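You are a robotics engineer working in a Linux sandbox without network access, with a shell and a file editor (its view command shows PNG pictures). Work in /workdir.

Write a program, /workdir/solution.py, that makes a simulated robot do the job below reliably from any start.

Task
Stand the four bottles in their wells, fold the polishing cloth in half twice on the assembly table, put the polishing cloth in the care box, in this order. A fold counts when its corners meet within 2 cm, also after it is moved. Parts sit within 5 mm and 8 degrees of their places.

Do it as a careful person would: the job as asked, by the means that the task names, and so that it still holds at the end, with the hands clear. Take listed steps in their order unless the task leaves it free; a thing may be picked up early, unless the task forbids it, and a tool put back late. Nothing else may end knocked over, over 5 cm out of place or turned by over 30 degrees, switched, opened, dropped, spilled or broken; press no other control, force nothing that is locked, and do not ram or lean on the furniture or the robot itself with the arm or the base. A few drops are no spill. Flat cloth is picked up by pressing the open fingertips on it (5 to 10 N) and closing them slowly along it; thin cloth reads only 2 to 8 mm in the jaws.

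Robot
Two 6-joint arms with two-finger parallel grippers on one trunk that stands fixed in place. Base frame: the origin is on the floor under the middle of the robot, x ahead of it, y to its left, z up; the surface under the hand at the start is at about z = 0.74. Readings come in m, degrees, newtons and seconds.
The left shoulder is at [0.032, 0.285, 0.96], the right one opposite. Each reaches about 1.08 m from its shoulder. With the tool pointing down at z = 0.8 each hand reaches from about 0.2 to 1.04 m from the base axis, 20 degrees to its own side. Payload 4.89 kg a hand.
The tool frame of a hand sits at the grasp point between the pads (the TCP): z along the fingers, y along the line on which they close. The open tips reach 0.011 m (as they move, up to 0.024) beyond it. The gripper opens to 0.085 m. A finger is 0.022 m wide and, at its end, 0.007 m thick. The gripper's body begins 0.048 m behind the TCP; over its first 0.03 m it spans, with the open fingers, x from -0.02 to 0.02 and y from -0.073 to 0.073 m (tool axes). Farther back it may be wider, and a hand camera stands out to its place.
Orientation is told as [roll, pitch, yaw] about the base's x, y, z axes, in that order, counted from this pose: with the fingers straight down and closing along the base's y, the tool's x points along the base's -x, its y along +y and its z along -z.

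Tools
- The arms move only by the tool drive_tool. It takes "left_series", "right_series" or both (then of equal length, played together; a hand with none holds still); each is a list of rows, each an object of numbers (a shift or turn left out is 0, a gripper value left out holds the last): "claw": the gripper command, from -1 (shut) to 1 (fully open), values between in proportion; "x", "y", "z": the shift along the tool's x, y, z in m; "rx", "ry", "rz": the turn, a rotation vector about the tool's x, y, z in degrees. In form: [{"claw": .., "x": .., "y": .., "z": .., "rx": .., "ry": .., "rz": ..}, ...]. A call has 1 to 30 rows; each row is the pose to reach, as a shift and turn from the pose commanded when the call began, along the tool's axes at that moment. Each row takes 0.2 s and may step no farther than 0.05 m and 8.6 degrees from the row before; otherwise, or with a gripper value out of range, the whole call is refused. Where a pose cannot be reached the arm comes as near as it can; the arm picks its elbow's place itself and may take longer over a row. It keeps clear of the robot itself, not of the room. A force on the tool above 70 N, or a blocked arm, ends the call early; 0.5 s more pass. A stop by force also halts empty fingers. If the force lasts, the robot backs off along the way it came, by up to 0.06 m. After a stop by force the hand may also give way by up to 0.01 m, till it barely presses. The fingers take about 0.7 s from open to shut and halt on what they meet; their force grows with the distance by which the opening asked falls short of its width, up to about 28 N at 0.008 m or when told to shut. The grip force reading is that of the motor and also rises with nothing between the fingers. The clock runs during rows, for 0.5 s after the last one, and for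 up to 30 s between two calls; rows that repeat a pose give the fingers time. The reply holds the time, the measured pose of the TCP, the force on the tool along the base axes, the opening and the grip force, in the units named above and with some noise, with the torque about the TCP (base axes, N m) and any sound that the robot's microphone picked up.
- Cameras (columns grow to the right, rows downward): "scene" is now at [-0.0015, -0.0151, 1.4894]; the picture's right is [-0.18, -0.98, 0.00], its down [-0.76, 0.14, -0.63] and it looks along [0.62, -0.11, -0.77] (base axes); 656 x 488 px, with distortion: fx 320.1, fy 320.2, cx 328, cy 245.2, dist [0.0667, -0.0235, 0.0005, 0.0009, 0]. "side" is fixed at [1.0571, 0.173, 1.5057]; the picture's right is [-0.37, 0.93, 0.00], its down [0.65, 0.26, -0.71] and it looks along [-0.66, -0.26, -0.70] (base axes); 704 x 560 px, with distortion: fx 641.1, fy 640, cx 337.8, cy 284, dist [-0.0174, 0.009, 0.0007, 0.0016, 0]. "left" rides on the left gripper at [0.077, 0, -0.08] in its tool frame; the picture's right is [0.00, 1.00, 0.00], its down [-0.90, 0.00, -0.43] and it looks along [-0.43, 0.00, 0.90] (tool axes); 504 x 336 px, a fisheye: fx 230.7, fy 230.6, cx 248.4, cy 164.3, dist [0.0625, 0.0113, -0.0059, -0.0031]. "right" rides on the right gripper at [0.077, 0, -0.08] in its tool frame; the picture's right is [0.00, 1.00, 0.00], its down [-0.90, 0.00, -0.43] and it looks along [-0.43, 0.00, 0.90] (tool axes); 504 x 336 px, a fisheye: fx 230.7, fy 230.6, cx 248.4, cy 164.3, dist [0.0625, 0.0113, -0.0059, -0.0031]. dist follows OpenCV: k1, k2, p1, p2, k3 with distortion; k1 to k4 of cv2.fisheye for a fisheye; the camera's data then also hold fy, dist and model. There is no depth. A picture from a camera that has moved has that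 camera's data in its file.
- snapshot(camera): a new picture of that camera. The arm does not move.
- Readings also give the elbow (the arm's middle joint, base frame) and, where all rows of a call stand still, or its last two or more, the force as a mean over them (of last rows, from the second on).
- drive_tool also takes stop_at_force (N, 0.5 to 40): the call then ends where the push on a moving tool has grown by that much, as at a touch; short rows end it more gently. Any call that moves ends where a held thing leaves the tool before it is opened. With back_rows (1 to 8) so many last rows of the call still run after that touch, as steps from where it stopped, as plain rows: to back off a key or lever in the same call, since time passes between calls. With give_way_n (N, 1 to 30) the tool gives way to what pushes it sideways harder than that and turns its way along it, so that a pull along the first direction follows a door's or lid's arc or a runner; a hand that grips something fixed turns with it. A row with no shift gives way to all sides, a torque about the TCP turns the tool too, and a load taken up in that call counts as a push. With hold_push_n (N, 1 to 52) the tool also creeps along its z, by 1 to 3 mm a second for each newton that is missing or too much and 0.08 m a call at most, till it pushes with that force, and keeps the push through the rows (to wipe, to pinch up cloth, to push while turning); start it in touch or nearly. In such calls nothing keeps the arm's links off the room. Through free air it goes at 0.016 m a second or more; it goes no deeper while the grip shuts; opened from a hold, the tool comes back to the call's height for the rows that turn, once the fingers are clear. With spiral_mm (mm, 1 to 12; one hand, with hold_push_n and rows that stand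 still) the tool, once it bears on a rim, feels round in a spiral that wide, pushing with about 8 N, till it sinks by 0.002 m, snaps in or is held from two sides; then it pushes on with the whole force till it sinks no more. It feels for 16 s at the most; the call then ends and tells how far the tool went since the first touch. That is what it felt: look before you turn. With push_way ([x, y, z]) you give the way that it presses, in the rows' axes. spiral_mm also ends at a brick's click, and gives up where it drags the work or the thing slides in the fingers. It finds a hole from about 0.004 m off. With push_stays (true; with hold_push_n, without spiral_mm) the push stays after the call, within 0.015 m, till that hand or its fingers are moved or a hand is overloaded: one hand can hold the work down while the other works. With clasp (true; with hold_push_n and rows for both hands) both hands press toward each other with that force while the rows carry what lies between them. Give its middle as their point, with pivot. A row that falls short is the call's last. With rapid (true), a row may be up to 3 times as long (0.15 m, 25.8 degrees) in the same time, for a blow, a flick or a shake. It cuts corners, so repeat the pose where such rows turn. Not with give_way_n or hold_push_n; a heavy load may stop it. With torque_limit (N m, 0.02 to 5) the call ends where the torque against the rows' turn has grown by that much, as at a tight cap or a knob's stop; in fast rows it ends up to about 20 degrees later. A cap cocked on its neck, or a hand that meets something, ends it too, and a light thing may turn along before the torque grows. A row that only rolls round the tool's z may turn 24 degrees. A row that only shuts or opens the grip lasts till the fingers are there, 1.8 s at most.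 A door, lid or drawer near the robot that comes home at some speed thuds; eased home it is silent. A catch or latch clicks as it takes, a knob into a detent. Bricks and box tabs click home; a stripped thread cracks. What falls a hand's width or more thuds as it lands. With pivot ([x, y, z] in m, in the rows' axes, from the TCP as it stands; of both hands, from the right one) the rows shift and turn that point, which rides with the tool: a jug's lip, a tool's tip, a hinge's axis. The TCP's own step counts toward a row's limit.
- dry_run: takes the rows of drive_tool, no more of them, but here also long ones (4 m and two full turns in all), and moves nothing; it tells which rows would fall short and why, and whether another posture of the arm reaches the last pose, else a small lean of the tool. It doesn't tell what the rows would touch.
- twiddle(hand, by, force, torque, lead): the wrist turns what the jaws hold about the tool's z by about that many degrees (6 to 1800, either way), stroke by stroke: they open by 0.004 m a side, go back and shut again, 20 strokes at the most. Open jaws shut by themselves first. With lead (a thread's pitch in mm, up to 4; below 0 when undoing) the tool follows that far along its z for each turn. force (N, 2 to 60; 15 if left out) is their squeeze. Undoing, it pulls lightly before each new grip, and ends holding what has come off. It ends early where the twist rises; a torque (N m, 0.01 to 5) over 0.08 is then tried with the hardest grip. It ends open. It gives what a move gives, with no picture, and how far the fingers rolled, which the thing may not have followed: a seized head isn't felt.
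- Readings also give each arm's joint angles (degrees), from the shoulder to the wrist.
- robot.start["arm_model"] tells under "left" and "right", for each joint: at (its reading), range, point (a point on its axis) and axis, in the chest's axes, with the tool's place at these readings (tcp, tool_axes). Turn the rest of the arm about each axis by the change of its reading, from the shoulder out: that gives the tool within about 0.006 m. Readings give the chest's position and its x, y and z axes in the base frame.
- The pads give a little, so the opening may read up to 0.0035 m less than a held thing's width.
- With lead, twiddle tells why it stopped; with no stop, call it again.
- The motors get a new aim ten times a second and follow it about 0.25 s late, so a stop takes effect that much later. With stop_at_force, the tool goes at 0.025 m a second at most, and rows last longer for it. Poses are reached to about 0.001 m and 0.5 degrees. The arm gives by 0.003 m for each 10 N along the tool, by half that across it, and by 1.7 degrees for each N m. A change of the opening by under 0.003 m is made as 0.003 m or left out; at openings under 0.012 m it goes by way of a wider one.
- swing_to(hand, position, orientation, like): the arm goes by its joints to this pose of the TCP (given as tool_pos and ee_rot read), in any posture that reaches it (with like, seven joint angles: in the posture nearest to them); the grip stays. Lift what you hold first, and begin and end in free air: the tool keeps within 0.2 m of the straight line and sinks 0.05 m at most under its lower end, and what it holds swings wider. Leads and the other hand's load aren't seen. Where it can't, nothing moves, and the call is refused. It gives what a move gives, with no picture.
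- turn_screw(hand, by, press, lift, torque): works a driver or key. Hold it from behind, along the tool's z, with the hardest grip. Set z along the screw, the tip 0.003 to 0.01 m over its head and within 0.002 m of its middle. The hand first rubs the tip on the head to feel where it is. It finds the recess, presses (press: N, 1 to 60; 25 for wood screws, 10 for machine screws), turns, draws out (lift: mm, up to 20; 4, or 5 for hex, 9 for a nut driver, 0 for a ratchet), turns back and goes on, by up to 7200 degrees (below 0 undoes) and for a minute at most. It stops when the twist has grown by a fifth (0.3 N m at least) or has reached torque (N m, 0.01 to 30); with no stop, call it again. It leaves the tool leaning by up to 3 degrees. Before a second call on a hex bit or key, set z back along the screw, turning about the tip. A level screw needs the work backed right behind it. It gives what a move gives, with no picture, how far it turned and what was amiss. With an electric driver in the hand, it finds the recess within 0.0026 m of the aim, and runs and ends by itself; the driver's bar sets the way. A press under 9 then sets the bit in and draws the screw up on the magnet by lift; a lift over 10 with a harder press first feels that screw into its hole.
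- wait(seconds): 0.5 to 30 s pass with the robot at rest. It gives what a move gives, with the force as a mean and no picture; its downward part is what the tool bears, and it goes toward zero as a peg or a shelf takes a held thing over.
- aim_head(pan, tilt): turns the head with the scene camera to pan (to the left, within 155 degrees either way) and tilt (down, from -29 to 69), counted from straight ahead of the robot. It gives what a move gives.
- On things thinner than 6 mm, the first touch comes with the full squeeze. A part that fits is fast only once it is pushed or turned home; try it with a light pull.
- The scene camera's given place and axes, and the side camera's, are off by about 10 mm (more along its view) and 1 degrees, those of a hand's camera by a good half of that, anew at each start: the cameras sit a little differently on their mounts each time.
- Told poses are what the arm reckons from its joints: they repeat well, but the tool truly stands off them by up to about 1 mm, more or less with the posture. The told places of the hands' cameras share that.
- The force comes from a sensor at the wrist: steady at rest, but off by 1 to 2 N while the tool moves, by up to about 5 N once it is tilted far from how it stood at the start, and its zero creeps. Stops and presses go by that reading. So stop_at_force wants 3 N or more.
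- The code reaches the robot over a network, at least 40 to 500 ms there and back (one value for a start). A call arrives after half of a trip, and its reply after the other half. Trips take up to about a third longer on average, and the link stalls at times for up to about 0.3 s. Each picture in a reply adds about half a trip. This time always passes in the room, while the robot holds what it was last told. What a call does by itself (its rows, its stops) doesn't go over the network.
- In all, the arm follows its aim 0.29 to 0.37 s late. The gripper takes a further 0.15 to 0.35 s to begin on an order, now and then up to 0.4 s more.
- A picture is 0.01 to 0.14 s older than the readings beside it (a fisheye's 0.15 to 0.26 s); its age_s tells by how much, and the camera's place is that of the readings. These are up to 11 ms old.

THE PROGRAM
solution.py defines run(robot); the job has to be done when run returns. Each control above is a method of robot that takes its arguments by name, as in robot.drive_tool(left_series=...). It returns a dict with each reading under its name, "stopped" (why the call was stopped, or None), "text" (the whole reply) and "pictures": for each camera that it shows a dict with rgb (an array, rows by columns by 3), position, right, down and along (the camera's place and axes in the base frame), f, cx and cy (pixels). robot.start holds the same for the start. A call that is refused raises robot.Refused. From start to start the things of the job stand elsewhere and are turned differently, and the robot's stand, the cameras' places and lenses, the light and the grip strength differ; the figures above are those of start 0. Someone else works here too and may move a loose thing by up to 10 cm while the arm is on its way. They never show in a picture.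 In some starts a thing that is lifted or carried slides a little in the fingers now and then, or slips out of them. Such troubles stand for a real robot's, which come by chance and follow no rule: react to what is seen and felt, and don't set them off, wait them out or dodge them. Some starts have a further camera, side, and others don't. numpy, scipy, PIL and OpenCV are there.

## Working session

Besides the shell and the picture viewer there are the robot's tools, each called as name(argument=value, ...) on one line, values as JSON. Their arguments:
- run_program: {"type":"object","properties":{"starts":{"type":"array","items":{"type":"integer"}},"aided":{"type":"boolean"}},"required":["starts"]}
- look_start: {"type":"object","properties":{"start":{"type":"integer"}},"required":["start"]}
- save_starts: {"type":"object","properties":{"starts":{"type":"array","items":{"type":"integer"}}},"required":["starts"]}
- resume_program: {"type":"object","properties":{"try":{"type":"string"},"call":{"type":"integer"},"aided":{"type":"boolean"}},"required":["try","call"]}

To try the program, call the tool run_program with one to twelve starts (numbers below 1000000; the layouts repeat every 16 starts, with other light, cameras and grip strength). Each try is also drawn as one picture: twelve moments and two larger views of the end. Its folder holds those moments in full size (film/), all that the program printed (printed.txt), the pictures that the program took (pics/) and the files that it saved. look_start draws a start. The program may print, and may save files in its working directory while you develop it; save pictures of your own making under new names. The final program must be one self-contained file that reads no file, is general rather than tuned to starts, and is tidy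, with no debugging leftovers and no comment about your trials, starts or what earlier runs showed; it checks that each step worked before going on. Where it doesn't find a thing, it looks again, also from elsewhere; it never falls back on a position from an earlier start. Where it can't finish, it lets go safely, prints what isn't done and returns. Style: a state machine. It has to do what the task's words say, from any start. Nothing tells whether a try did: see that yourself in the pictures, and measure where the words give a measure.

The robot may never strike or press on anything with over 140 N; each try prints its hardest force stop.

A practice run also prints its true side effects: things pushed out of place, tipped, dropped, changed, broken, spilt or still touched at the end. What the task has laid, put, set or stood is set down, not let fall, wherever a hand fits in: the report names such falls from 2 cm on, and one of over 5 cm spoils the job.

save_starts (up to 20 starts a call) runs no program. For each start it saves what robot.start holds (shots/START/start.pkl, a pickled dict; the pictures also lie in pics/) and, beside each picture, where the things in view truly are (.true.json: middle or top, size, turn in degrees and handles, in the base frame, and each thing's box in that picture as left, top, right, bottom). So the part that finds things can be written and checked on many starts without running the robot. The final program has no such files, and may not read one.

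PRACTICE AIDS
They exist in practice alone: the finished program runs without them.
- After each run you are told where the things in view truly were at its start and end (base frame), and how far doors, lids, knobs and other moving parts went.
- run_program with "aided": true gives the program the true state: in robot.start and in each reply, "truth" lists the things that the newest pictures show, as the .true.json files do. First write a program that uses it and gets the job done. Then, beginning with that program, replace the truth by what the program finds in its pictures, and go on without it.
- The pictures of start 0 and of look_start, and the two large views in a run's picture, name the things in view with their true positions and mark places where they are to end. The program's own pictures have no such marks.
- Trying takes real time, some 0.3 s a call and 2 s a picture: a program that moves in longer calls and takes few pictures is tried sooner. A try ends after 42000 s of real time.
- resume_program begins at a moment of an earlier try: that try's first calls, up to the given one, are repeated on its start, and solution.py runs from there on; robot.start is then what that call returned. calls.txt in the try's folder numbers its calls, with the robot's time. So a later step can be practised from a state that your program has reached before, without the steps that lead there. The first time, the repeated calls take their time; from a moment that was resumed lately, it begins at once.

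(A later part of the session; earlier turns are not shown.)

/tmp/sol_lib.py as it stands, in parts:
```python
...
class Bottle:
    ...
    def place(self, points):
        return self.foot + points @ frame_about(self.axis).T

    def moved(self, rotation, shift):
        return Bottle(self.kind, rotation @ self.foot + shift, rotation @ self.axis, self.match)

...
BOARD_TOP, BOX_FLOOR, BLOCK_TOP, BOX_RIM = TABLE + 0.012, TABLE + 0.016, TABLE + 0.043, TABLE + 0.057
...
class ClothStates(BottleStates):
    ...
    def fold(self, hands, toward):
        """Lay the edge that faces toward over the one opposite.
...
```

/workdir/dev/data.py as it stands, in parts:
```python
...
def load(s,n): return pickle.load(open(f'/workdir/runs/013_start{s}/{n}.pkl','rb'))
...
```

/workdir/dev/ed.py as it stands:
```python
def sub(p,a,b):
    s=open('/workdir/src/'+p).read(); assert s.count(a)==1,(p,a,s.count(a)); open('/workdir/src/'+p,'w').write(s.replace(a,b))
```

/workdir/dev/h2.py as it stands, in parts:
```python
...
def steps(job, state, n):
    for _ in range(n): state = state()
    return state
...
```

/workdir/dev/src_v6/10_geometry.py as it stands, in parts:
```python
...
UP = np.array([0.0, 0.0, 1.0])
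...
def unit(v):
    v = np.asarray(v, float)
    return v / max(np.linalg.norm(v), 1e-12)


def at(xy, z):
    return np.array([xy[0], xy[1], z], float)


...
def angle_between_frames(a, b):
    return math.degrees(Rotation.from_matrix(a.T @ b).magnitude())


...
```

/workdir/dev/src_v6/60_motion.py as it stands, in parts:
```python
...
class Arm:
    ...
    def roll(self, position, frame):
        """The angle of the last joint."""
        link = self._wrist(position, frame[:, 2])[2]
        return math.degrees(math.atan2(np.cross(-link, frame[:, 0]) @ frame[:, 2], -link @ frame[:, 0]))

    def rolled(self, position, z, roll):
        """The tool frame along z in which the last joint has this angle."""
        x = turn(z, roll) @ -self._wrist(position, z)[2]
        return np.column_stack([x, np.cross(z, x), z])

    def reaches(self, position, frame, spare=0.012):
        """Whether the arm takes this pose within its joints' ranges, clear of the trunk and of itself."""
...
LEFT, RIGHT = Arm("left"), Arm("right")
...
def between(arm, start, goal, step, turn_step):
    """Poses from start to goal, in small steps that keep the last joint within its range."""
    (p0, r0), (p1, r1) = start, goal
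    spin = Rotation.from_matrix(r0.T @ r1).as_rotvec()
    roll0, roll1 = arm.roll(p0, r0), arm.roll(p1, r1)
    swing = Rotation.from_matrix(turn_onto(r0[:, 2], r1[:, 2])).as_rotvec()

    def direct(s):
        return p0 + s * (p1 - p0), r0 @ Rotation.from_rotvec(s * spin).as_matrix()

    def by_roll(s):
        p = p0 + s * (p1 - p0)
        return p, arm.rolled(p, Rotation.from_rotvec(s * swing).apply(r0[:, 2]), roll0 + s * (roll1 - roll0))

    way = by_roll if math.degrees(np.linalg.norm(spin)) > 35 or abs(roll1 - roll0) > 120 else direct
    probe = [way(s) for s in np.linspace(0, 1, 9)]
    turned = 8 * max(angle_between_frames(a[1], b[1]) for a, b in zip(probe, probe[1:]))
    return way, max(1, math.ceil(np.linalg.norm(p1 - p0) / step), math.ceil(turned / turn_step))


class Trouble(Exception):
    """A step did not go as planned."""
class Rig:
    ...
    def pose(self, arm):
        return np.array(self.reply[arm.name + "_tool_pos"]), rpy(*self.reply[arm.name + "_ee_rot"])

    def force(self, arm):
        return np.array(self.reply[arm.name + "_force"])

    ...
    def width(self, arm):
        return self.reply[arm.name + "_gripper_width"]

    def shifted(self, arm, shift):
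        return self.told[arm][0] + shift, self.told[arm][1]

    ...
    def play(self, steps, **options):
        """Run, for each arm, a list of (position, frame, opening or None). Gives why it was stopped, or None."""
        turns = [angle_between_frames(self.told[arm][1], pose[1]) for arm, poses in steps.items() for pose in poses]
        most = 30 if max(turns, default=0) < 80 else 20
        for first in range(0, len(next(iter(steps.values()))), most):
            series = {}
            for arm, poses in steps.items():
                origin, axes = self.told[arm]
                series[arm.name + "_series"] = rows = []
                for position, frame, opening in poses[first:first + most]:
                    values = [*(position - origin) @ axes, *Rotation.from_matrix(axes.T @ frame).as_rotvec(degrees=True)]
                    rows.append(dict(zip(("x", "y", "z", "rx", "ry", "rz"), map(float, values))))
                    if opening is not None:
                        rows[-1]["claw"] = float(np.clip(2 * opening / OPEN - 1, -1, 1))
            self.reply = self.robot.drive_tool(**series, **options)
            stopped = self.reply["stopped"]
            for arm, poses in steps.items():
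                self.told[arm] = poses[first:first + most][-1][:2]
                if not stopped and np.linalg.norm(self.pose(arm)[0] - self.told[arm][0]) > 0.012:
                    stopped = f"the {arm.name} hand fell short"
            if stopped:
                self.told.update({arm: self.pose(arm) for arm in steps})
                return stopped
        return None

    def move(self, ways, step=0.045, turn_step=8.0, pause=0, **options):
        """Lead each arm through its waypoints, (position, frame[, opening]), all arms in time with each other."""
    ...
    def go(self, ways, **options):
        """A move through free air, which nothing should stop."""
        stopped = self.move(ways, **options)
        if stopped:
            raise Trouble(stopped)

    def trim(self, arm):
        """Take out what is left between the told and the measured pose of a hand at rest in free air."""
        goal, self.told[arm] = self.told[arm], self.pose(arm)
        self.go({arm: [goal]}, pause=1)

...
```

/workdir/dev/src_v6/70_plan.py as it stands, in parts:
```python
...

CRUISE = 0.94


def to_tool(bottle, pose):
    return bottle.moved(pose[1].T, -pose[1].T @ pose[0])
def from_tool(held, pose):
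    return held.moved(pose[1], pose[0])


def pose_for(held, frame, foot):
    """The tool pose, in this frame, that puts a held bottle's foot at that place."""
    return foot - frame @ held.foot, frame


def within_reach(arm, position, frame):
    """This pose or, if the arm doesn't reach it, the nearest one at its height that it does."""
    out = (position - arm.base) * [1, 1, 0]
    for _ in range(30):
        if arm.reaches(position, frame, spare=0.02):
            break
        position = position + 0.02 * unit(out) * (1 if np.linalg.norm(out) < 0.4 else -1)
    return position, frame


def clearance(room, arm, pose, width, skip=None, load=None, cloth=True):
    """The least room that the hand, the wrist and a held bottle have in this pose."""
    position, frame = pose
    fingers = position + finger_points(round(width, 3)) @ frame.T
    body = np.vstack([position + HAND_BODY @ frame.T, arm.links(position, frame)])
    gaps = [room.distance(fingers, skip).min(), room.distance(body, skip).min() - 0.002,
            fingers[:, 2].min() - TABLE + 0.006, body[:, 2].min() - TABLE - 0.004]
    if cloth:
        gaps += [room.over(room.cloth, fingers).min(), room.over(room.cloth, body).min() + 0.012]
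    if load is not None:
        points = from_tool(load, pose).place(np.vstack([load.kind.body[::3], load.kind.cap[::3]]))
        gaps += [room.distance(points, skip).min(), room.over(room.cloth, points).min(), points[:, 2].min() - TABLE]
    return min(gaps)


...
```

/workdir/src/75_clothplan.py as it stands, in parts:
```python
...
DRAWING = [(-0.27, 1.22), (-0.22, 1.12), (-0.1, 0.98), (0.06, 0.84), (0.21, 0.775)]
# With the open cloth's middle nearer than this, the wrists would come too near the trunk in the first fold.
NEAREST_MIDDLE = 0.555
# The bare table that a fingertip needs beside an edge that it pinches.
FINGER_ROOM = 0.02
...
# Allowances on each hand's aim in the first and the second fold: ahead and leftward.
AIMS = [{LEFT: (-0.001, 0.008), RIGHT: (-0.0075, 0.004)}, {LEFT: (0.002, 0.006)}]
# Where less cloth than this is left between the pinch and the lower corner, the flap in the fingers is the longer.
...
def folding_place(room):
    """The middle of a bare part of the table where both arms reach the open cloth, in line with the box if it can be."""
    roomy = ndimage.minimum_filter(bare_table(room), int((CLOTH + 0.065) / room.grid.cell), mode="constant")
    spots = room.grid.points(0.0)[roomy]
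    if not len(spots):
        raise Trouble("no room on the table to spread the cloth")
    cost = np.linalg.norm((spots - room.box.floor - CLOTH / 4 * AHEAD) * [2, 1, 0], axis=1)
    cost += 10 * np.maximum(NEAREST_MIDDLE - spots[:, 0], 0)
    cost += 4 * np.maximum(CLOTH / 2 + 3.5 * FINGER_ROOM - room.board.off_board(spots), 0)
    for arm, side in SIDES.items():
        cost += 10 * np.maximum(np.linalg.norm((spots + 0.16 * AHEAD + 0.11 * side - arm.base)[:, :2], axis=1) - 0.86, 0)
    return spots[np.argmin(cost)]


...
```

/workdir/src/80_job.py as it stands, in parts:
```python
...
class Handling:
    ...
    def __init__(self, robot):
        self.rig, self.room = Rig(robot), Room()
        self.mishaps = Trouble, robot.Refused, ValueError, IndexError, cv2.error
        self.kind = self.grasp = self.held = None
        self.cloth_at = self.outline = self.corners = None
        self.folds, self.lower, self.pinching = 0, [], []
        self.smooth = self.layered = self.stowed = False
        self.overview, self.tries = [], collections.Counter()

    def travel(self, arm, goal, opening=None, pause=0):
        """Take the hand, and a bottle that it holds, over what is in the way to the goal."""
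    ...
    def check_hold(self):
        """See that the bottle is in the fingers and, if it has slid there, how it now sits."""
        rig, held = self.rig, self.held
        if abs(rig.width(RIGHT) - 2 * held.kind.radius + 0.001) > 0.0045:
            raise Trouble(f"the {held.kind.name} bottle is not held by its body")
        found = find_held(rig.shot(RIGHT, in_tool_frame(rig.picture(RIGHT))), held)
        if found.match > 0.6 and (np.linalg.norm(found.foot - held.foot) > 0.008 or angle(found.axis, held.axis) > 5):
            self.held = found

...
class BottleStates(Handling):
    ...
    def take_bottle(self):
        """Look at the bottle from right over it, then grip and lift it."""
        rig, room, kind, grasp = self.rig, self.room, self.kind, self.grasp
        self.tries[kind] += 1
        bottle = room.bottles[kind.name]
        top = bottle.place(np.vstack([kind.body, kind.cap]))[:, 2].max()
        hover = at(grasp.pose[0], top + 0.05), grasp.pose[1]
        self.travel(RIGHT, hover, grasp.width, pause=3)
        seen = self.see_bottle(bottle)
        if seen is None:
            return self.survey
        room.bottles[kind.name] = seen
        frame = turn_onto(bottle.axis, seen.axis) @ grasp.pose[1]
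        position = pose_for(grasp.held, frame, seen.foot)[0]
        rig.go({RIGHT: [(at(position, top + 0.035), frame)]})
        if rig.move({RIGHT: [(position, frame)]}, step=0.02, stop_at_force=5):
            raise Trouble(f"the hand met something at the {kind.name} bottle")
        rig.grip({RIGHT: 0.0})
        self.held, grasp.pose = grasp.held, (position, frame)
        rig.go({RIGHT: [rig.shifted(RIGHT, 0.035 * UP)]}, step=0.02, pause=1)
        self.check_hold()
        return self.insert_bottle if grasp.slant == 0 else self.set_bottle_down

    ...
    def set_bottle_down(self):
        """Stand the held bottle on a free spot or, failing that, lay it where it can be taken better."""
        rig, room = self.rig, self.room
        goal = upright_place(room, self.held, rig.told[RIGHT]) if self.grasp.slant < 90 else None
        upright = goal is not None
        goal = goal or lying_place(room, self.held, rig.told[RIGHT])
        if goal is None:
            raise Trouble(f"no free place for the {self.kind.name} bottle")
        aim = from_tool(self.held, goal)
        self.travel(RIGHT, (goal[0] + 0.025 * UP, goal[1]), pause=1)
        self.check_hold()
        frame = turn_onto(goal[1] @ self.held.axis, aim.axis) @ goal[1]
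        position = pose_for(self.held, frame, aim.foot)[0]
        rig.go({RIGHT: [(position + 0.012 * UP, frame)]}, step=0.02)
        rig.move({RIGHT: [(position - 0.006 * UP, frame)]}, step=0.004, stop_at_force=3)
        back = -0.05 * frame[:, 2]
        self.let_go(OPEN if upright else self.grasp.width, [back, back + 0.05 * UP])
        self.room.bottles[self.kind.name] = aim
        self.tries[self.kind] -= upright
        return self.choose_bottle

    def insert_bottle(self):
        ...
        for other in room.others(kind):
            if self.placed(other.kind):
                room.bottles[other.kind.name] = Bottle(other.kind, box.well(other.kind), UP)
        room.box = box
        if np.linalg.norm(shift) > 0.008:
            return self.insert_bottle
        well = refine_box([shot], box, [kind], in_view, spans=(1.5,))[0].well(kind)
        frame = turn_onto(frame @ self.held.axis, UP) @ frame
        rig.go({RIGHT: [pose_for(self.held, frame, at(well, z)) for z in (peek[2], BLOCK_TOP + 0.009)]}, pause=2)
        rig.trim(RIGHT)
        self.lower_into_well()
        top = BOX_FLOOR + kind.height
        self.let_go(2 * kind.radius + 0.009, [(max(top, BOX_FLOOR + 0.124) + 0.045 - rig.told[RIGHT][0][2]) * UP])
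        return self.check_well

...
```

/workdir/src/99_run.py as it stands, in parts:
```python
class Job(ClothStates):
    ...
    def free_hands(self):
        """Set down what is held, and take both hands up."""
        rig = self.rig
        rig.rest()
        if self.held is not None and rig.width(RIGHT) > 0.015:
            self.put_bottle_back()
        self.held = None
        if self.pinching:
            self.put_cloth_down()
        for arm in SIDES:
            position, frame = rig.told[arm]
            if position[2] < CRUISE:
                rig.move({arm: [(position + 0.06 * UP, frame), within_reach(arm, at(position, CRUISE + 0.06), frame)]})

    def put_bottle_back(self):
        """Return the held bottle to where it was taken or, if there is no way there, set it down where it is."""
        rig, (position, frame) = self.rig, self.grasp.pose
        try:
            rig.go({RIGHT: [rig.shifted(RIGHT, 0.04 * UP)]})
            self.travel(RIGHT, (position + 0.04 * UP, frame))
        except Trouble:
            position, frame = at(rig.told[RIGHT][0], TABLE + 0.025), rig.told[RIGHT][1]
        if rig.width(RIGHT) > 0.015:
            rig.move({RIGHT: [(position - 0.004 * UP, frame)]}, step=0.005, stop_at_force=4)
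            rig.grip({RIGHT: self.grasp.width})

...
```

```bash
cd /workdir; cp -r src dev/src_v7; cat src/55_cloth.py; cat dev/hooks.py; cat dev/h2.py; cat dev/force_slide.py dev/nobottles.py dev/ed.py
```

```text
# ---------------------------------------------------------------- seeing the cloth

CLOTH = 0.32


class Tip:
    """A pointed place of the cloth's outline, the way it points, and how much it looks like a corner."""

    def __init__(self, point, out, sharpness):
        self.point, self.out, self.sharpness = point, out, sharpness


class Outline:
    """The cloth's outline on a level plane: a ring of points, anticlockwise, one for each millimetre."""

    def __init__(self, shots, z, centre, half, bottles=()):
        grid = Grid(centre, half, 0.001 if half < 0.2 else 0.0015)
        points = grid.points(z)
        green = np.full(grid.shape, np.inf, np.float32)
        for shot in shots:
            known = shot.known * ~silhouette_mask(shot.lens, bottles)
            layers = sample(np.dstack([shot.colour("green"), known]), shot.lens.project(points))
            green = np.where(layers[..., 1] > 0.9, np.minimum(green, layers[..., 0]), green)
        seen = np.isfinite(green)
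        mask = cv2.morphologyEx((seen & (green > 0.5)).astype(np.uint8), cv2.MORPH_OPEN, np.ones((2, 2), np.uint8))
        mask = ndimage.binary_fill_holes(largest_part(mask > 0))
        self.area = mask.sum() * grid.cell ** 2
        if self.area < 0.002:
            raise Trouble("the cloth is not seen")
        ring = grid.xy(max(cv2.findContours(mask.astype(np.uint8), cv2.RETR_EXTERNAL, cv2.CHAIN_APPROX_NONE)[0],
                           key=len)[:, 0])
        ring = ndimage.gaussian_filter1d(ring, 1.0, axis=0, mode="wrap")
        ring = ring if cv2.contourArea(ring.astype(np.float32), oriented=True) > 0 else ring[::-1]
        ring = np.vstack([ring, ring[:1]])
        run = np.r_[0, np.cumsum(np.linalg.norm(np.diff(ring, axis=0), axis=1))]
        marks = np.arange(0, run[-1], 0.001)
        self.ring = np.column_stack([np.interp(marks, run, ring[:, 0]), np.interp(marks, run, ring[:, 1]), 0 * marks])
        clear = ndimage.binary_erosion(seen, iterations=3).astype(np.float32)
        self.seen = sample(clear, grid.uv(self.ring)) > 0.9
        self.middle = at(grid.xy(np.argwhere(mask).mean(0)[::-1]), 0.0)

    def _stretch(self, index, first, last):
        return np.arange(index + first, index + last + 1) % len(self.ring)

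    def tips(self):
        """The pointed places, the most corner-like first."""
        ring, sharpness, out = self.ring, 0.0, 0.0
        for reach in (10, 30):
            a, b = ring - np.roll(ring, reach, 0), np.roll(ring, -reach, 0) - ring
            bend = np.degrees(np.arctan2(np.cross(a, b)[:, 2], (a * b).sum(1)))
            sharpness, out = sharpness + np.minimum(bend, 100 + 0.1 * bend) / 180, a - b
        seen = ndimage.minimum_filter1d(self.seen, 25, mode="wrap")
        peaks = np.flatnonzero((sharpness == ndimage.maximum_filter1d(sharpness, 41, mode="wrap")) & seen)
        return [Tip(ring[i], unit(out[i]), sharpness[i]) for i in peaks[np.argsort(-sharpness[peaks])]
                if sharpness[i] > 0.5]

    def corner(self, near, out, reach):
        """The corner that points this way near a place, and by how much it is blunt; None if it isn't seen."""
        close = np.flatnonzero(np.linalg.norm(self.ring - near, axis=1) < reach + 0.01)
        if not len(close):
            return None, np.inf
        index = close[np.argmax(self.ring[close] @ out)]
        tip = self.ring[index]
        if np.linalg.norm(tip - near) > reach or not self.seen[self._stretch(index, -15, 15)].all():
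            return None, np.inf
        lines = []
        for side in (self._stretch(index, -45, -8), self._stretch(index, 8, 45)):
            points = self.ring[side[self.seen[side]], :2]
            normal = np.linalg.svd(points - points.mean(0))[2][1]
            lines.append([*normal, normal @ points.mean(0)])
        lines = np.array(lines)
        if abs(np.linalg.det(lines[:, :2])) < 0.85:
            return tip, 0.02
        meet = at(np.linalg.solve(lines[:, :2], lines[:, 2]), 0.0)
        return meet, np.linalg.norm(meet - tip)

    def edge(self, near, out):
        """Where the edge that faces this way passes by a place; None if it isn't seen there."""
        offset = self.ring - near
        close = (np.abs(offset @ np.cross(UP, out)) < 0.011) & (np.abs(offset @ out) < 0.025) & self.seen
        return near + out * np.percentile(offset[close] @ out, 70) if close.sum() > 8 else None

    def square(self, near, a, b):
        """Where the edges that face a and b would meet, whatever steps the layers make at the corner itself."""
        edges = [self.edge(near - 0.035 * other, out) for out, other in ((a, b), (b, a))]
        if edges[0] is None or edges[1] is None:
            return None
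        return near + a * ((edges[0] - near) @ a) + b * ((edges[1] - near) @ b)

    def oblong(self, ahead):
        """The corners (near right, far right, far left, near left) if the outline is an oblong; else None."""
        rect = cv2.boxPoints(cv2.minAreaRect(self.ring[:, :2].astype(np.float32)))
        sides = [unit(at(side, 0.0)) for side in rect - np.roll(rect, 1, 0)]
        ahead = max(sides, key=lambda side: side @ ahead)
        left, corners = np.cross(UP, ahead), []
        for out in (-ahead - left, ahead - left, ahead + left, left - ahead):
            corner, blunt = self.corner(at(rect[np.argmax(rect @ out[:2])], 0.0), unit(out), 0.04)
            if blunt > 0.016:
                return None
            corners.append(corner)
        corners = np.array(corners)
        filled = self.area / cv2.contourArea(corners[:, :2].astype(np.float32))
        return corners if abs(filled - 1) < 0.08 else None


def sides_of(corners):
    """The lengths of the right, far, left and near side."""
    return np.linalg.norm(np.roll(corners, -1, 0) - corners, axis=1)


# ======== dev hooks
import pickle, time, traceback
np.set_printoptions(precision=4, suppress=True, linewidth=250)
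_N = [0]; _CALLS = [0]
import builtins
def print(*a, **k):
    k.pop('flush', None)
    with open('log.txt', 'a') as f: builtins.print(*a, file=f, **k)
    t = ' '.join(map(str, a))
    if not t.startswith((' ', '[')) or t.startswith('  ==') and ' box ' not in t and 'fold' in t: builtins.print(t.split('CLOTH')[0][:150])
def _truth(rig, name):
    for t in rig.reply.get('truth', []) or []:
        if t['name'].startswith(name): return t
class _Spy:
    def __init__(s, r): s.r = r; s.start = r.start; s.Refused = r.Refused
    def __getattr__(s, n):
        f = getattr(s.r, n)
        def g(**k):
            _CALLS[0] += 1; return f(**k)
        return g
_init = Rig.__init__
Rig.__init__ = lambda self, robot: _init(self, _Spy(robot))
def _picture(self, arm):
    r = self.robot.snapshot(camera=arm.name); p = r['pictures'][arm.name]; _N[0] += 1
    if r.get('truth') is not None: self.reply['truth'] = r['truth']
    pickle.dump((p, r.get('truth'), {k: v for k, v in self.reply.items() if k not in ('pictures', 'arm_model')}, {a.name: f for a, f in self.fix.items()}, {a.name: f for a, f in self.tint.items()}), open('p%03d_%s.pkl' % (_N[0], arm.name), 'wb'))
    return p
Rig.picture = _picture
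def _hands(rig, arms): return ' '.join('%s(%.0f %.0f %.0f)F(%.1f %.1f %.1f)w%.1f' % (a.name[0], *((rig.pose(a)[0] - [0, 0, .74]) * 1000), *rig.force(a), rig.width(a) * 1000) for a in arms)
_play = Rig.play
_VERB = [False]; _SQ = [False]
def _dplay(self, steps, **o):
    s = _play(self, steps, **o)
    if _SQ[0]: print('      sq', _hands(self, steps), _cloth(self), (_truth(self, 'polishing cloth') or {}).get('centre'), (_truth(self, 'care box') or {}).get('top'))
    if s or o or _VERB[0]: print('      play', o, _hands(self, steps), (s or '')[:70])
    return s
Rig.play = _dplay
def _cloth(rig):
    t = _truth(rig, 'polishing cloth')
    if not t: return ''
    c = np.array(t['own_corners'])
    return 'CLOTH %s open %.2f top %.3f' % (' '.join('(%.0f %.0f %.0f)' % tuple((p - [0, 0, 0.74]) * 1000) for p in c), t['lies_open'], t['top_z'])
def _rel(job, tag=''):
    t = _truth(job.rig, 'polishing cloth')
    if not t: return
    c = np.array(t['own_corners']) * 1000
    half = max(np.linalg.norm((c[a] - c[b])[:2]) for a in range(4) for b in range(a)) > 120
    pairs = [(a, b) for a in range(4) for b in range(4) if a != b and np.linalg.norm((c[a] - c[b])[:2]) < 120 and (c[a, 2], a) > (c[b, 2], b)]
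    low = np.argsort(c[:, 2])
    show = sorted(pairs, key=lambda p: -c[p[0], 1]) if half else [(a, low[0]) for a in low[:0:-1]]
    print('  ==', tag, *['c%d-c%d %s' % (a, b, (c[a] - c[b]).round()) for a, b in show], 'max %.0f' % max([0] + [np.linalg.norm((c[a] - c[b])[:2]) for a, b in pairs]), _cloth(job.rig))
_T0 = time.time()
_FOUND = [None]; _fh = find_held
def find_held(v, g):
    _FOUND[0] = _fh(v, g); return _FOUND[0]
def _wrap(cls, name, state):
    f = getattr(cls, name)
    @functools.wraps(f)
    def g(self, *a, **k):
        if state: print('[%5.0f real, t %5.1f, call %d, pic %d] %s %s' % (time.time() - _T0, self.rig.reply['time_s'], _CALLS[0], _N[0], name, self.kind.name if self.kind and 'bottle' in name else ''), flush=True)
        _VERB[0] = False
        if state and name not in ('finish', 'free_hands', 'put_bottle_back', 'put_cloth_down') and (time.time() - _T0 > 9000 or name == 'drag_cloth' and _NODRAG): print('   DEV STOP'); return self.finish
        if state: _SQ[0] = name == 'square_cloth'
        try: r = f(self, *a, **k)
        finally:
            _VERB[0] = False
            if name == 'lay_down' and self.folds == 2: _rel(self)
            if name == 'fold': _rel(self, 'fold%d' % self.folds)
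            if name in ('pinch', 'carry', 'release'): print('    %s call %d pic %d' % (name, _CALLS[0], _N[0]), _hands(self.rig, self.pinching), _cloth(self.rig))
        if name == 'look_over_table':
            print('   box', self.room.box.origin, '%.1f' % self.room.box.yaw, *['| %s %s t%.0f m%.2f' % (n, b.middle, b.tilt, b.match) for n, b in self.room.bottles.items()])
        if name == 'choose_bottle' and r.__name__ == 'take_bottle': print('   ', self.kind.name, 'slant', self.grasp.slant, 'merit %.3f w %.3f' % (self.grasp.merit, self.grasp.width), self.grasp.pose[0], to_rpy(self.grasp.pose[1]).round())
        if name == 'check_hold':
            t = _truth(self.rig, self.kind.name + ' bottle'); b = from_tool(self.held, self.rig.pose(RIGHT)); fd = _FOUND[0]
            print('    hold pic %d' % _N[0], 'found-planned', ((fd.foot - self.grasp.held.foot) * 1000).round(1), '%.1f deg m%.2f' % (angle(fd.axis, self.grasp.held.axis), fd.match), 'ADOPTED' if fd is self.held else '', 'w %.4f' % self.rig.width(RIGHT), ('err', ((b.middle - t['centre']) * 1000).round(1), t['tilt'], round(b.tilt, 1)) if t else '')
        if name == 'make_room': print('    slid', self.kind.name, _truth(self.rig, self.kind.name + ' bottle'))
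        if name == 'check_well': print('     m%.2f' % self.room.bottles[self.kind.name].match)
        if name == 'lies_in_box': print('    rect', (np.array(cv2.minAreaRect(self.outline.ring[:, :2].astype(np.float32))[1]) * 1000).round(), 'area %.4f outside %.4f' % (self.outline.area, self.room.box.outside(self.outline.ring).max()), r); _rel(self, 'box')
        if name == 'inspect_cloth':
            print('    seen', None if self.corners is None else (' '.join('(%.0f %.0f)' % tuple(p[:2] * 1000) for p in self.corners), (sides_of(self.corners) * 1000).round()), 'area %.4f' % self.outline.area, _cloth(self.rig))
        if name == 'fold': print('    lower', [(c[:2] * 1000).round() for c, _ in self.lower])
        return r
    setattr(cls, name, g)
_HELP = ['check_hold', 'lower_into_well', 'pinch', 'carry', 'release', 'lay_down', 'fold', 'look_at_cloth', 'look_over_table', 'lies_in_box', 'look_into_box']
for _n in {n for c in Job.__mro__ if c not in (object, Handling) for n, v in vars(c).items() if callable(v) and not n.startswith('_') and v.__code__.co_argcount == 1} | set(_HELP):
    _wrap(Job, _n, _n not in _HELP)
_NODRAG = False


# ======== harness: resume from any run
import glob
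def setup(robot, run, table, folds=0):
    job = Job(robot); rig, room = job.rig, job.room
    F, T = pickle.load(open(sorted(glob.glob('/workdir/runs/%s/p0*.pkl' % run))[5], 'rb'))[3:]
    for arm in SIDES: rig.fix[arm], rig.tint[arm] = F[arm.name], T[arm.name]
    rig.rest(); rig.told = {arm: rig.pose(arm) for arm in (LEFT, RIGHT)}
    if _truth(rig, 'polishing cloth') is None: rig.picture(LEFT)
    job.cloth_at = at(_truth(rig, 'polishing cloth')['centre'], 0)
    room.box = room.board = Box((table[0] - 0.074, table[1] - 0.195), 0.0); job.folds = folds
    P = room.grid.points(TABLE); room.table = (abs(P[..., 0] - table[0]) < 0.39) & (abs(P[..., 1] - table[1]) < 0.75)
    room.bottles = {k.name: Bottle(k, room.box.well(k), UP) for k in KINDS}
    return job
def cl(job, tag, arms=None): print('  %-6s' % tag, 'pic %d' % _N[0], _hands(job.rig, arms or job.pinching), _cloth(job.rig)[6:-20])
def pics(job, tag, arms):
    for arm in arms: job.rig.picture(arm)
    cl(job, tag, arms)
def true_corners(job):
    C = np.array(_truth(job.rig, 'polishing cloth')['own_corners']) * [1, 1, 0]; m = C.mean(0)
    return np.array([C[np.argmax((C - m) @ d)] for d in ([-1, -1, 0], [1, -1, 0], [1, 1, 0], [-1, 1, 0])])
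def _claim():
    import os
    for f in sorted(glob.glob('/workdir/dev/queue/*.q')):
        try: os.rename(f, f + '.done')
        except OSError: continue
        s = open(f + '.done').read(); print('QUEUE', os.path.basename(f), time.strftime('%H:%M:%S')); exec(s, globals()); return
    raise SystemExit('no queue')
def run(robot):
    _claim(); PROG(robot); print('END', time.strftime('%H:%M:%S'))
def fold1(robot, run, table, shift=0.0):
    job = setup(robot, run, table); job.corners = true_corners(job); PINCHES[0].inset += shift; job.first_fold(); return job
def steps(job, state, n):
    for _ in range(n): state = state()
    return state
def fold12(robot, run, table, shift=0.0):
    job = fold1(robot, run, table, shift); steps(job, job.inspect_cloth, 2); return job
def stow(robot, run, table, corners, split=True, square=True):
    job = setup(robot, run, table, 2); job.corners = np.array([at(c, 0) for c in corners]) / 1000
    carry = job.carry
    def c2(ways, **o):
        _rel(job, 'before')
        for w in ways[RIGHT]:
            carry({RIGHT: [w]}, **o)
            if _truth(job.rig, 'polishing cloth') is None: job.rig.picture(RIGHT)
            _rel(job, 'leg')
    if split: job.carry = c2
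    s = job.stow_cloth()
    if square: s(); job.look_into_box(); _rel(job, 'END')
    return job
C58 = [(465, -21), (629, -8), (632, 145), (472, 138)]


_insp = Job.inspect_cloth; _fp = folding_place; _DONE = set(); _OFF = [np.zeros(3)]
def folding_place(room): return _fp(room) + _OFF[0]
def _insp2(self):
    r = _insp(self); o = self.room.box.origin
    if abs(o[0] - 0.686) < 0.02 and o[1] > -0.40 and o[1] < -0.31 and r.__name__ in ('second_fold', 'check_box') and r.__name__ not in _DONE:
        _DONE.add(r.__name__); _OFF[0] = np.array([0.02, 0.05, 0]) if self.folds == 1 else np.array([0.0, -0.02, 0]); print('forced slide'); _rel(self, 'fold before slide'); return self.slide_cloth
    if _DONE: _rel(self, 'fold after slide')
    return r
_insp2.__name__ = 'inspect_cloth'
Job.inspect_cloth = _insp2
Job.choose_bottle = lambda self: self.find_cloth
Job.bottles_stand = lambda self, shot: True
def sub(p,a,b):
    s=open('/workdir/src/'+p).read(); assert s.count(a)==1,(p,a,s.count(a)); open('/workdir/src/'+p,'w').write(s.replace(a,b))
```

```bash
cd /workdir; sed -n 1,110p src/40_bottles.py; grep -n "def find_held" -A32 src/40_bottles.py
```

```text
# ---------------------------------------------------------------- finding bottles

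CAP_RADIUS, CAP_HEIGHT, SHOULDER = 0.012, 0.014, 0.010


class Kind:
    def __init__(self, name, colour, diameter, height):
        self.name, self.colour, self.radius, self.height = name, colour, diameter / 2, height
        r, neck = self.radius, height - CAP_HEIGHT
        profile = [(r - 0.001, 0.0), (r, 0.0015), (r, neck - SHOULDER),
                   (r - 0.25 * (r - CAP_RADIUS), neck - 0.55 * SHOULDER), (CAP_RADIUS, neck)]
        self.body = np.vstack([drum(radius, (z, z), count=28)[:28] for radius, z in profile])
        self.cap = drum(CAP_RADIUS, (neck, height), count=20)


KINDS = [Kind("cleaner", "white", 0.0502, 0.124), Kind("sealer", "teal", 0.0412, 0.109),
         Kind("polish", "orange", 0.0342, 0.094), Kind("filler", "grey", 0.0282, 0.082)]


class Bottle:
    """A bottle's pose: the middle of its foot, and its axis from there toward the cap."""

    def __init__(self, kind, foot, axis, match=0.0):
        self.kind, self.foot, self.axis, self.match = kind, np.array(foot, float), unit(axis), match

    def along(self, distance):
        return self.foot + self.axis * distance

    @property
    def middle(self):
        return self.along(self.kind.height / 2)

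    @property
    def tilt(self):
        return angle(self.axis, UP)

    def place(self, points):
        return self.foot + points @ frame_about(self.axis).T

    def moved(self, rotation, shift):
        return Bottle(self.kind, rotation @ self.foot + shift, rotation @ self.axis, self.match)

    def distance(self, points):
        """Signed distance from the bottle's surface."""
        offset = points - self.foot
        z = offset @ self.axis
        r = np.linalg.norm(offset - z[..., None] * self.axis, axis=-1)
        neck, top = self.kind.height - CAP_HEIGHT, self.kind.height
        return np.minimum(corner_distance(r - self.kind.radius, np.abs(z - neck / 2) - neck / 2),
                          corner_distance(r - CAP_RADIUS, np.abs(z - top / 2) - top / 2))


def corner_distance(*beyond):
    beyond = np.stack(beyond, -1)
    return np.linalg.norm(np.maximum(beyond, 0), axis=-1) + np.minimum(beyond.max(-1), 0)


def silhouette_mask(lens, bottles, grow=2):
    mask = np.zeros(lens.size[::-1], np.uint8)
    for bottle in bottles:
        for part in (bottle.kind.body, bottle.kind.cap):
            uv = np.clip(lens.project(bottle.place(part)), -2000, 2000)
            cv2.fillConvexPoly(mask, cv2.convexHull(np.round(uv).astype(np.int32)), 1)
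    return cv2.dilate(mask, np.ones((2 * grow + 1,) * 2, np.uint8)) > 0


class Evidence:
    """What each pixel of a shot says for (+) or against (-) its being the body or the cap of a kind."""

    def __init__(self, shot, kind, others=()):
        own, black, green = shot.colour(kind.colour), shot.colour("black"), shot.colour("green")
        self.lens, self.rgb = shot.lens, shot.rgb
        self.known = shot.known * ~silhouette_mask(shot.lens, others)
        self.own = own * self.known
        self.body = (2 * own - 1 + (1 - own) * (1.0 * black + 0.7 * green)) * self.known
        self.cap = (2 * black - 1 + (1 - black) * (green + (1.6 - 0.6 * own) * shot.colour("glare"))) * self.known


class Patch:
    """An undistorted cut-out of the evidence, in which sums over outlines are quick to take."""

    def __init__(self, evidence, target, radius):
        self.place = evidence.lens.place
        self.axes = frame_about(target - self.place)
        half = min(radius / np.linalg.norm(target - self.place), 1.5)
        self.half = int(min(1.3 * evidence.lens.focal[0] * half, 200))
        self.focal = self.half / half
        v, u = (np.indices((2 * self.half + 1,) * 2) - self.half) / self.focal
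        uv = evidence.lens.project(self.place + np.stack([u, v, np.ones_like(u)], -1) @ self.axes.T)
        layers = sample(np.dstack([evidence.body, evidence.cap, evidence.known, evidence.own]), uv)
        self.sums = (np.cumsum(layers, axis=1) - layers / 2).astype(np.float32)
        self.pixel = (evidence.lens.focal[0] / self.focal) ** 2

    def outline(self, points):
        c = (points - self.place) @ self.axes
        uv = c[:, :2] / np.maximum(c[:, 2:], 0.01) * self.focal + self.half
        return cv2.convexHull(uv.astype(np.float32))[:, 0]

    def within(self, outline):
        """The sums of the four layers over a convex outline, by Green's theorem."""
        if outline is None or len(outline) < 3:
            return np.zeros(4)
        ring = np.vstack([outline, outline[:1]])
        run = np.r_[0, np.cumsum(np.hypot(*np.diff(ring, axis=0).T))]
        marks = np.linspace(0, run[-1], 241)
        u, v = np.interp(marks, run, ring[:, 0]), np.interp(marks, run, ring[:, 1])
        mid = np.stack([u[1:] + u[:-1], v[1:] + v[:-1]], -1)[None].astype(np.float32) / 2
        values = cv2.remap(self.sums, mid, None, cv2.INTER_LINEAR, borderMode=cv2.BORDER_REPLICATE)[0]
        sense = np.sign(u[:-1] @ np.diff(v) - v[:-1] @ np.diff(u))
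        return sense * self.pixel * (np.diff(v) @ values)
275:def find_held(view, guess):
276-    """A held bottle's pose in the tool frame: near the guess or, if it has slid, wherever its rims show."""
277-    shifts, turns = np.eye(3)[[0, 2]], np.eye(3)[[1]]
278-    held = sharpen_bottle([view], guess, shifts, turns, (0.0003, 0.003))
279-    held.match = rim_support(view, held)
280-    if held.match > 0.7:
281-        return held
282-    points, normals = contour(guess, view.lens.place)
283-    rim = np.abs(normals @ guess.axis) > 0.3
284-    weight = np.where(rim, 1.0, 0.4)
285-    soft = cv2.GaussianBlur(view.rgb, (0, 0), 1.0)
286-    tries = []
287-    for degrees in range(-40, 41, 2):
288-        swing = turn(turns[0], degrees)
289-        slides = np.array([swing @ (a * guess.axis + b * np.cross(turns[0], guess.axis))
290-                           for a in np.arange(-0.035, 0.0151, 0.001) for b in np.arange(-0.01, 0.0101, 0.002)])
291-        moved = (guess.foot + points) @ swing.T + slides[:, None]
292-        inner, outer = (view.lens.project(moved + side * normals @ swing.T) for side in (-0.0008, 0.0008))
293-        step = np.linalg.norm(sample(soft, outer) - sample(soft, inner), axis=2)
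294-        seen = np.minimum(sample(view.known, outer), sample(view.known, inner))
295-        value = (seen * ramp(step, 4, 20) + 0.3 * (1 - seen)) @ weight / weight.sum()
296-        value -= 0.002 * abs(degrees) + 2 * np.linalg.norm(slides, axis=1)
297-        tries.append((value.max(), guess.moved(swing, slides[value.argmax()])))
298-    for _, bottle in sorted(tries, key=lambda t: -t[0])[:3]:
299-        bottle = sharpen_bottle([view], bottle, shifts, turns, (0.001, 0.01))
300-        bottle.match = rim_support(view, bottle)
301-        if bottle.match > max(0.6, held.match + 0.15):
302-            held = bottle
303-    return held
304-
305-
306-def settle_bottle(evidence, guess):
307-    """Refine a resting bottle: upright, level or, where that fits clearly better, at a slant."""
```

```bash
cd /workdir; grep -n "BLOCK_TOP *[,=]\|BOX_FLOOR *[,=]" src/50_box.py | head -3; ls runs/072_start50 | head -5; f=runs/072_start50/log.txt; [ -f $f ] || f=runs/072_start50/printed.txt; grep -n "sealer" -A6 $f | cut -c1-220 | head -60; grep -h "hold pic" runs/07[0-2]*/{log,printed}.txt 2>/dev/null | grep -o "w 0.0[0-9]*" | sort | uniq -c
```

```text
3:BOARD_TOP, BOX_FLOOR, BLOCK_TOP, BOX_RIM = TABLE + 0.012, TABLE + 0.016, TABLE + 0.043, TABLE + 0.057
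54:    slate, seen = level_map(shots, "slate", grid, BLOCK_TOP, bottles)
55:    card, _ = level_map(shots, "card", grid, BOX_FLOOR, bottles)
calls.txt
film
film.png
log.txt
p001_left.pkl
3:   box [ 0.7852 -0.2864  0.    ] 0.0 | cleaner [ 0.7998 -0.0763  0.8135] t0 m0.83 | sealer [ 0.5314 -0.1292  0.8045] t0 m0.82 | polish [ 0.6083 -0.0591  0.7978] t0 m0.74 | filler [ 0.5198 -0.0622  0.79  ] t0 m0.75
4-[   80 real, t  16.8, call 10, pic 5] choose_bottle 
5-    cleaner slant 0 merit 0.041 w 0.072 [ 0.7998 -0.0763  0.8375] [ 0.  0. 75.]
6-[   81 real, t  16.8, call 10, pic 5] take_bottle cleaner
7-      play {'stop_at_force': 5} r(800 -77 98)F(0.2 -0.1 0.6)w72.5 
8-    hold pic 7 found-planned [-1.9  0.   1.5] 0.0 deg m1.00  w 0.0492 ('err', array([ 0.1, -2.2, -0.6]), 0, 0.1)
9-[  154 real, t  41.0, call 17, pic 7] insert_bottle cleaner
--
15:    sealer slant 0 merit 0.041 w 0.063 [ 0.5314 -0.1292  0.821 ] [ 0.  0. 75.]
16:[  217 real, t  56.6, call 26, pic 10] take_bottle sealer
17-      play {'stop_at_force': 5} r(532 -129 81)F(0.4 -0.1 0.4)w63.7 
18-    hold pic 12 found-planned [-1.2  0.   0. ] 0.0 deg m0.42  w 0.0380 ('err', array([-1.4, -0.6, 35. ]), 6, 0.3)
19:[  275 real, t  73.3, call 33, pic 12] insert_bottle sealer
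20-    hold pic 13 found-planned [9.8 0.  0.9] 0.2 deg m0.60 ADOPTED w 0.0363 ('err', array([ -2.2, -10.6,  34.9]), 9, 0.2)
21-      play {} r(789 -197 151)F(-1.8 -7.5 50.1)w35.7 the right hand fell short
22-insert_bottle: the right hand fell short
23-[  319 real, t  83.3, call 37, pic 14] recover 
24-[  319 real, t  83.3, call 37, pic 14] free_hands 
25:[  325 real, t  84.8, call 38, pic 14] put_bottle_back sealer
26-      play {} r(787 -195 164)F(0.1 0.3 -1.2)w24.8 the right hand fell short
27-      play {'stop_at_force': 4} r(788 -195 158)F(-0.1 -0.3 1.3)w24.8 stopped in row 4 (right hand): the force on the tool changed by as muc
28-[  350 real, t  92.3, call 42, pic 14] survey 
29:   box [ 0.7857 -0.2852  0.    ] 0.5 | cleaner [ 0.7864 -0.267   0.8189] t0 m0.91 | sealer [ 0.7856 -0.212   0.8338] t19 m0.94 | polish [ 0.6085 -0.0593  0.7979] t0 m0.74 | filler [ 0.5202 -0.0623  0.7904] t0 m0.86
30:[  384 real, t 101.8, call 48, pic 17] choose_bottle sealer
31:    sealer slant 0 merit 0.040 w 0.063 [ 0.7856 -0.2174  0.8494] [ -0.  19. -90.]
32:[  384 real, t 101.8, call 48, pic 17] take_bottle sealer
33-      play {'stop_at_force': 5} r(786 -217 110)F(-0.1 -0.1 0.6)w63.3 
34-    hold pic 19 found-planned [ 0.6 -0.   3.4] 0.9 deg m0.66  w 0.0405 ('err', array([ 0.5, -0.9,  3.7]), 20, 19.2)
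35:[  450 real, t 124.8, call 55, pic 19] insert_bottle sealer
36-    hold pic 20 found-planned [ 5.8 -0.   2.4] 1.5 deg m0.93  w 0.0405 ('err', array([ 0. , -0.5,  3.7]), 0, 0.1)
37-      play {'stop_at_force': 5} r(787 -203 91)F(-0.2 0.0 1.5)w40.5 stopped in row 9 (right hand): the force on the tool changed by as muc
38-[  520 real, t 143.3, call 63, pic 21] check_well 
39-     m0.72
40:[  522 real, t 143.3, call 64, pic 22] choose_bottle sealer
41-    polish slant 0 merit 0.041 w 0.056 [ 0.6085 -0.0593  0.8089] [ 0.  0. 75.]
42-[  523 real, t 143.3, call 64, pic 22] take_bottle polish
43-      play {'stop_at_force': 5} r(609 -59 70)F(-0.2 0.0 0.7)w56.8 
44-    hold pic 24 found-planned [-1.4  0.  -0. ] 1.5 deg m1.00  w 0.0331 ('err', array([ 0.4, -1.3, -0.5]), 0, 0.3)
45-[  583 real, t 162.8, call 72, pic 24] insert_bottle polish
46-    hold pic 25 found-planned [-0.7  0.   2.1] 2.3 deg m1.00  w 0.0331 ('err', array([-0.3, -1. ,  4.7]), 0, 0.1)
      2 w 0.0260
      4 w 0.0283
     10 w 0.0284
     13 w 0.0285
      8 w 0.0287
     15 w 0.0288
      8 w 0.0289
      8 w 0.0331
      6 w 0.0332
     16 w 0.0333
      2 w 0.0334
      8 w 0.0335
      8 w 0.0336
      4 w 0.0337
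      1 w 0.0363
      1 w 0.0380
      2 w 0.0395
      2 w 0.0396
      2 w 0.0397
      8 w 0.0399
      6 w 0.0400
      4 w 0.0401
      2 w 0.0402
     14 w 0.0403
      2 w 0.0404
      6 w 0.0405
      2 w 0.0406
      2 w 0.0407
      4 w 0.0408
      2 w 0.0409
      2 w 0.0479
      4 w 0.0483
      6 w 0.0485
      6 w 0.0486
      2 w 0.0487
      8 w 0.0488
      2 w 0.0489
      8 w 0.0490
      4 w 0.0491
     10 w 0.0492
      2 w 0.0493
```

```bash
cd /workdir; sed -n 28,36p runs/072_start50/calls.txt | cut -c1-300; ls runs/072_start50 | grep -v pkl
```

```text
28 62.1 s snapshot
29 64.0 s drive_tool
30 68.1 s drive_tool
31 70.6 s drive_tool
32 73.3 s drive_tool
33 73.9 s snapshot
34 78.5 s drive_tool
35 79.0 s snapshot
36 80.8 s snapshot
calls.txt
film
film.png
log.txt
pics
printed.txt
solution.py
```

```bash
cd /workdir; cat > /tmp/e1.py <<'EOF'
import sys; sys.path.insert(0,'dev')
from ed import sub
# 1, 2
sub('75_clothplan.py','AIMS = [{LEFT: (-0.001, 0.008), RIGHT: (-0.0075, 0.004)}, {LEFT: (0.002, 0.006)}]','AIMS = [{LEFT: (-0.001, 0.008), RIGHT: (-0.009, 0.004)}, {LEFT: (-0.002, 0.006)}]')
sub('75_clothplan.py','''# With the open cloth's middle nearer than this, the wrists would come too near the trunk in the first fold.
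NEAREST_MIDDLE = 0.555
''','')
sub('75_clothplan.py','''    cost += 10 * np.maximum(NEAREST_MIDDLE - spots[:, 0], 0)
''','''    cost += 10 * np.maximum(nearest_middle(spots[:, 1]) - spots[:, 0], 0)
''')
sub('75_clothplan.py','''def folding_place(room):''','''def nearest_middle(y):
    """How far ahead the open cloth's middle must be, so that the arms keep clear of themselves in the first fold."""
    return np.maximum(0.555, 0.486 + 0.7 * np.abs(y))


def folding_place(room):''')
# 3
sub('60_motion.py','''    way = by_roll if math.degrees(np.linalg.norm(spin)) > 35 or abs(roll1 - roll0) > 120 else direct
    probe = [way(s) for s in np.linspace(0, 1, 9)]
    turned = 8 * max(angle_between_frames(a[1], b[1]) for a, b in zip(probe, probe[1:]))
    return way, max(1, math.ceil(np.linalg.norm(p1 - p0) / step), math.ceil(turned / turn_step))
''','''    def rows_for(way):
        rows = max(1, math.ceil(np.linalg.norm(p1 - p0) / step))
        for _ in range(4):
            frames = [r0] + [way((i + 1) / rows)[1] for i in range(rows - 1)] + [r1]
            excess = max(map(angle_between_frames, frames, frames[1:])) / turn_step
            if excess < 1.02:
                return rows
            rows = min(math.ceil(rows * excess), 120)
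        return None

    rows = rows_for(by_roll) if math.degrees(np.linalg.norm(spin)) > 35 or abs(roll1 - roll0) > 120 else None
    return (by_roll, rows) if rows else (direct, rows_for(direct))
''')
sub('60_motion.py','''            stopped = self.reply["stopped"]
            for arm, poses in steps.items():
                self.told[arm] = poses[first:first + most][-1][:2]
                if not stopped and np.linalg.norm(self.pose(arm)[0] - self.told[arm][0]) > 0.012:
                    stopped = f"the {arm.name} hand fell short"
            if stopped:
                self.told.update({arm: self.pose(arm) for arm in steps})
                return stopped
''','''            stopped = self.reply["stopped"]
            for arm, poses in steps.items():
                self.told[arm] = self.pose(arm) if self.reply["stopped"] else poses[first:first + most][-1][:2]
                if np.linalg.norm(self.pose(arm)[0] - self.told[arm][0]) > 0.012:
                    stopped = f"the {arm.name} hand fell short"
                    if np.linalg.norm(self.force(arm)) < 10:
                        self.told[arm] = self.pose(arm)
            if stopped:
                return stopped
''')
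sub('70_plan.py','''    """This pose or, if the arm doesn't reach it, the nearest one at its height that it does."""
    out = (position - arm.base) * [1, 1, 0]
    for _ in range(30):
        if arm.reaches(position, frame, spare=0.02):
            break
        position = position + 0.02 * unit(out) * (1 if np.linalg.norm(out) < 0.4 else -1)
    return position, frame
''','''    """This pose or, if the arm doesn't reach it, the nearest one at its height that it does, if there is any."""
    out = unit((position - arm.base) * [1, 1, 0])
    spots = (position + shift * out for shift in sorted(np.arange(-25, 16) * 0.02, key=abs))
    return next((spot for spot in spots if arm.reaches(spot, frame, spare=0.02)), position), frame
''')
sub('99_run.py','''                rig.move({arm: [(position + 0.06 * UP, frame), within_reach(arm, at(position, CRUISE + 0.06), frame)]})
''','''                high = at(position, CRUISE + 0.06)
                upright = arm.rolled(high, -UP, np.clip(arm.roll(position, frame), -160, 160))
                rig.move({arm: [(position + 0.06 * UP, frame), within_reach(arm, high, upright)]})
''')
# 4
sub('80_job.py','''        self.kind = self.grasp = self.held = None
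''','''        self.kind = self.grasp = self.held = self.gripped_at = None
''')
sub('80_job.py','''        if abs(rig.width(RIGHT) - 2 * held.kind.radius + 0.001) > 0.0045:
            raise Trouble(f"the {held.kind.name} bottle is not held by its body")
''','''        if abs(self.gripped_at - 2 * held.kind.radius + 0.001) > 0.0045 or rig.width(RIGHT) < self.gripped_at - 0.0012:
            self.held = slid(held, MOST_SLIDE)
            raise Trouble(f"the {held.kind.name} bottle is not held by its body")
''')
sub('80_job.py','''        self.held, grasp.pose = grasp.held, (position, frame)
''','''        self.held, self.gripped_at, grasp.pose = grasp.held, rig.width(RIGHT), (position, frame)
''')
sub('70_plan.py','''CRUISE = 0.94
''','''CRUISE = 0.94
# How far a bottle may slide in the fingers before it leaves them.
MOST_SLIDE = 0.035
''')
sub('70_plan.py','''def pose_for(held, frame, foot):''','''def slid(held, distance):
    return held.moved(np.eye(3), -distance * held.axis)


def pose_for(held, frame, foot):''')
sub('70_plan.py','''        points = from_tool(load, pose).place(np.vstack([load.kind.body[::3], load.kind.cap[::3]]))
''','''        points = from_tool(load, pose).place(np.vstack([load.kind.body[::3], load.kind.cap[::3]]))
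        points = np.vstack([points, points - 0.6 * MOST_SLIDE * UP])
''')
sub('80_job.py','''        self.travel(RIGHT, (goal[0] + 0.025 * UP, goal[1]), pause=1)
''','''        self.travel(RIGHT, (goal[0] + (MOST_SLIDE + 0.01) * UP, goal[1]), pause=1)
''')
sub('80_job.py','''        rig.go({RIGHT: [(position + 0.012 * UP, frame)]}, step=0.02)
        rig.move({RIGHT: [(position - 0.006 * UP, frame)]}, step=0.004, stop_at_force=3)
        back''','''        rig.go({RIGHT: [(position + (MOST_SLIDE + 0.005) * UP, frame)]}, step=0.02)
        rig.move({RIGHT: [(position - 0.006 * UP, frame)]}, step=0.004, stop_at_force=3)
        back''')
sub('80_job.py','''        rig.go({RIGHT: [pose_for(self.held, frame, at(well, z)) for z in (peek[2], BLOCK_TOP + 0.009)]}, pause=2)
        rig.trim(RIGHT)
''','''        rig.go({RIGHT: [pose_for(self.held, frame, at(well, z)) for z in (peek[2], BLOCK_TOP + MOST_SLIDE + 0.005)]}, pause=2)
        rig.trim(RIGHT)
''')
sub('99_run.py','''            rig.go({RIGHT: [rig.shifted(RIGHT, 0.04 * UP)]})
            self.travel(RIGHT, (position + 0.04 * UP, frame))
''','''            if np.linalg.norm((rig.told[RIGHT][0] - position)[:2]) > 0.01:
                rig.go({RIGHT: [rig.shifted(RIGHT, 0.04 * UP)]})
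                self.travel(RIGHT, (position + (MOST_SLIDE + 0.025) * UP, frame))
''')
EOF
python3 /tmp/e1.py; grep -n "def angle_between_frames" -A4 src/10_geometry.py; grep -n "clearance(" src/*.py
```

```text
53:def angle_between_frames(a, b):
54-    return math.degrees(Rotation.from_matrix(a.T @ b).magnitude())
55-
56-
57-def rpy(roll=0.0, pitch=0.0, yaw=0.0):
src/70_plan.py:32:def clearance(room, arm, pose, width, skip=None, load=None, cloth=True):
src/70_plan.py:60:                all(clearance(room, arm, pose, width, skip, load) > gap for pose in poses[::-1]):
src/70_plan.py:112:                room_left = min(clearance(room, RIGHT, (pose[0] + lift * UP, pose[1]), width, kind) for lift in (0, 0.03))
src/70_plan.py:124:              if RIGHT.reaches(position, frame) and clearance(room, RIGHT, (position, frame), width, kind) > 0.001]
src/70_plan.py:187:                room_left = clearance(room, RIGHT, goal, OPEN, kind)
src/70_plan.py:203:            if RIGHT.reaches(*goal, spare=0.03) and clearance(room, RIGHT, goal, 2 * kind.radius + 0.02, kind) > 0.004:
src/70_plan.py:216:            merit = min(clearance(room, RIGHT, goal, width, held.kind), 0.012)
src/75_clothplan.py:75:                and clearance(room, arm, (position + 0.006 * UP, frame), TIP_OPENING, cloth=False) > 0.002:
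src/80_job.py:260:        while clearance(room, RIGHT, pose_for(self.held, frame, peek), rig.width(RIGHT), kind, self.held) < 0.012:
```

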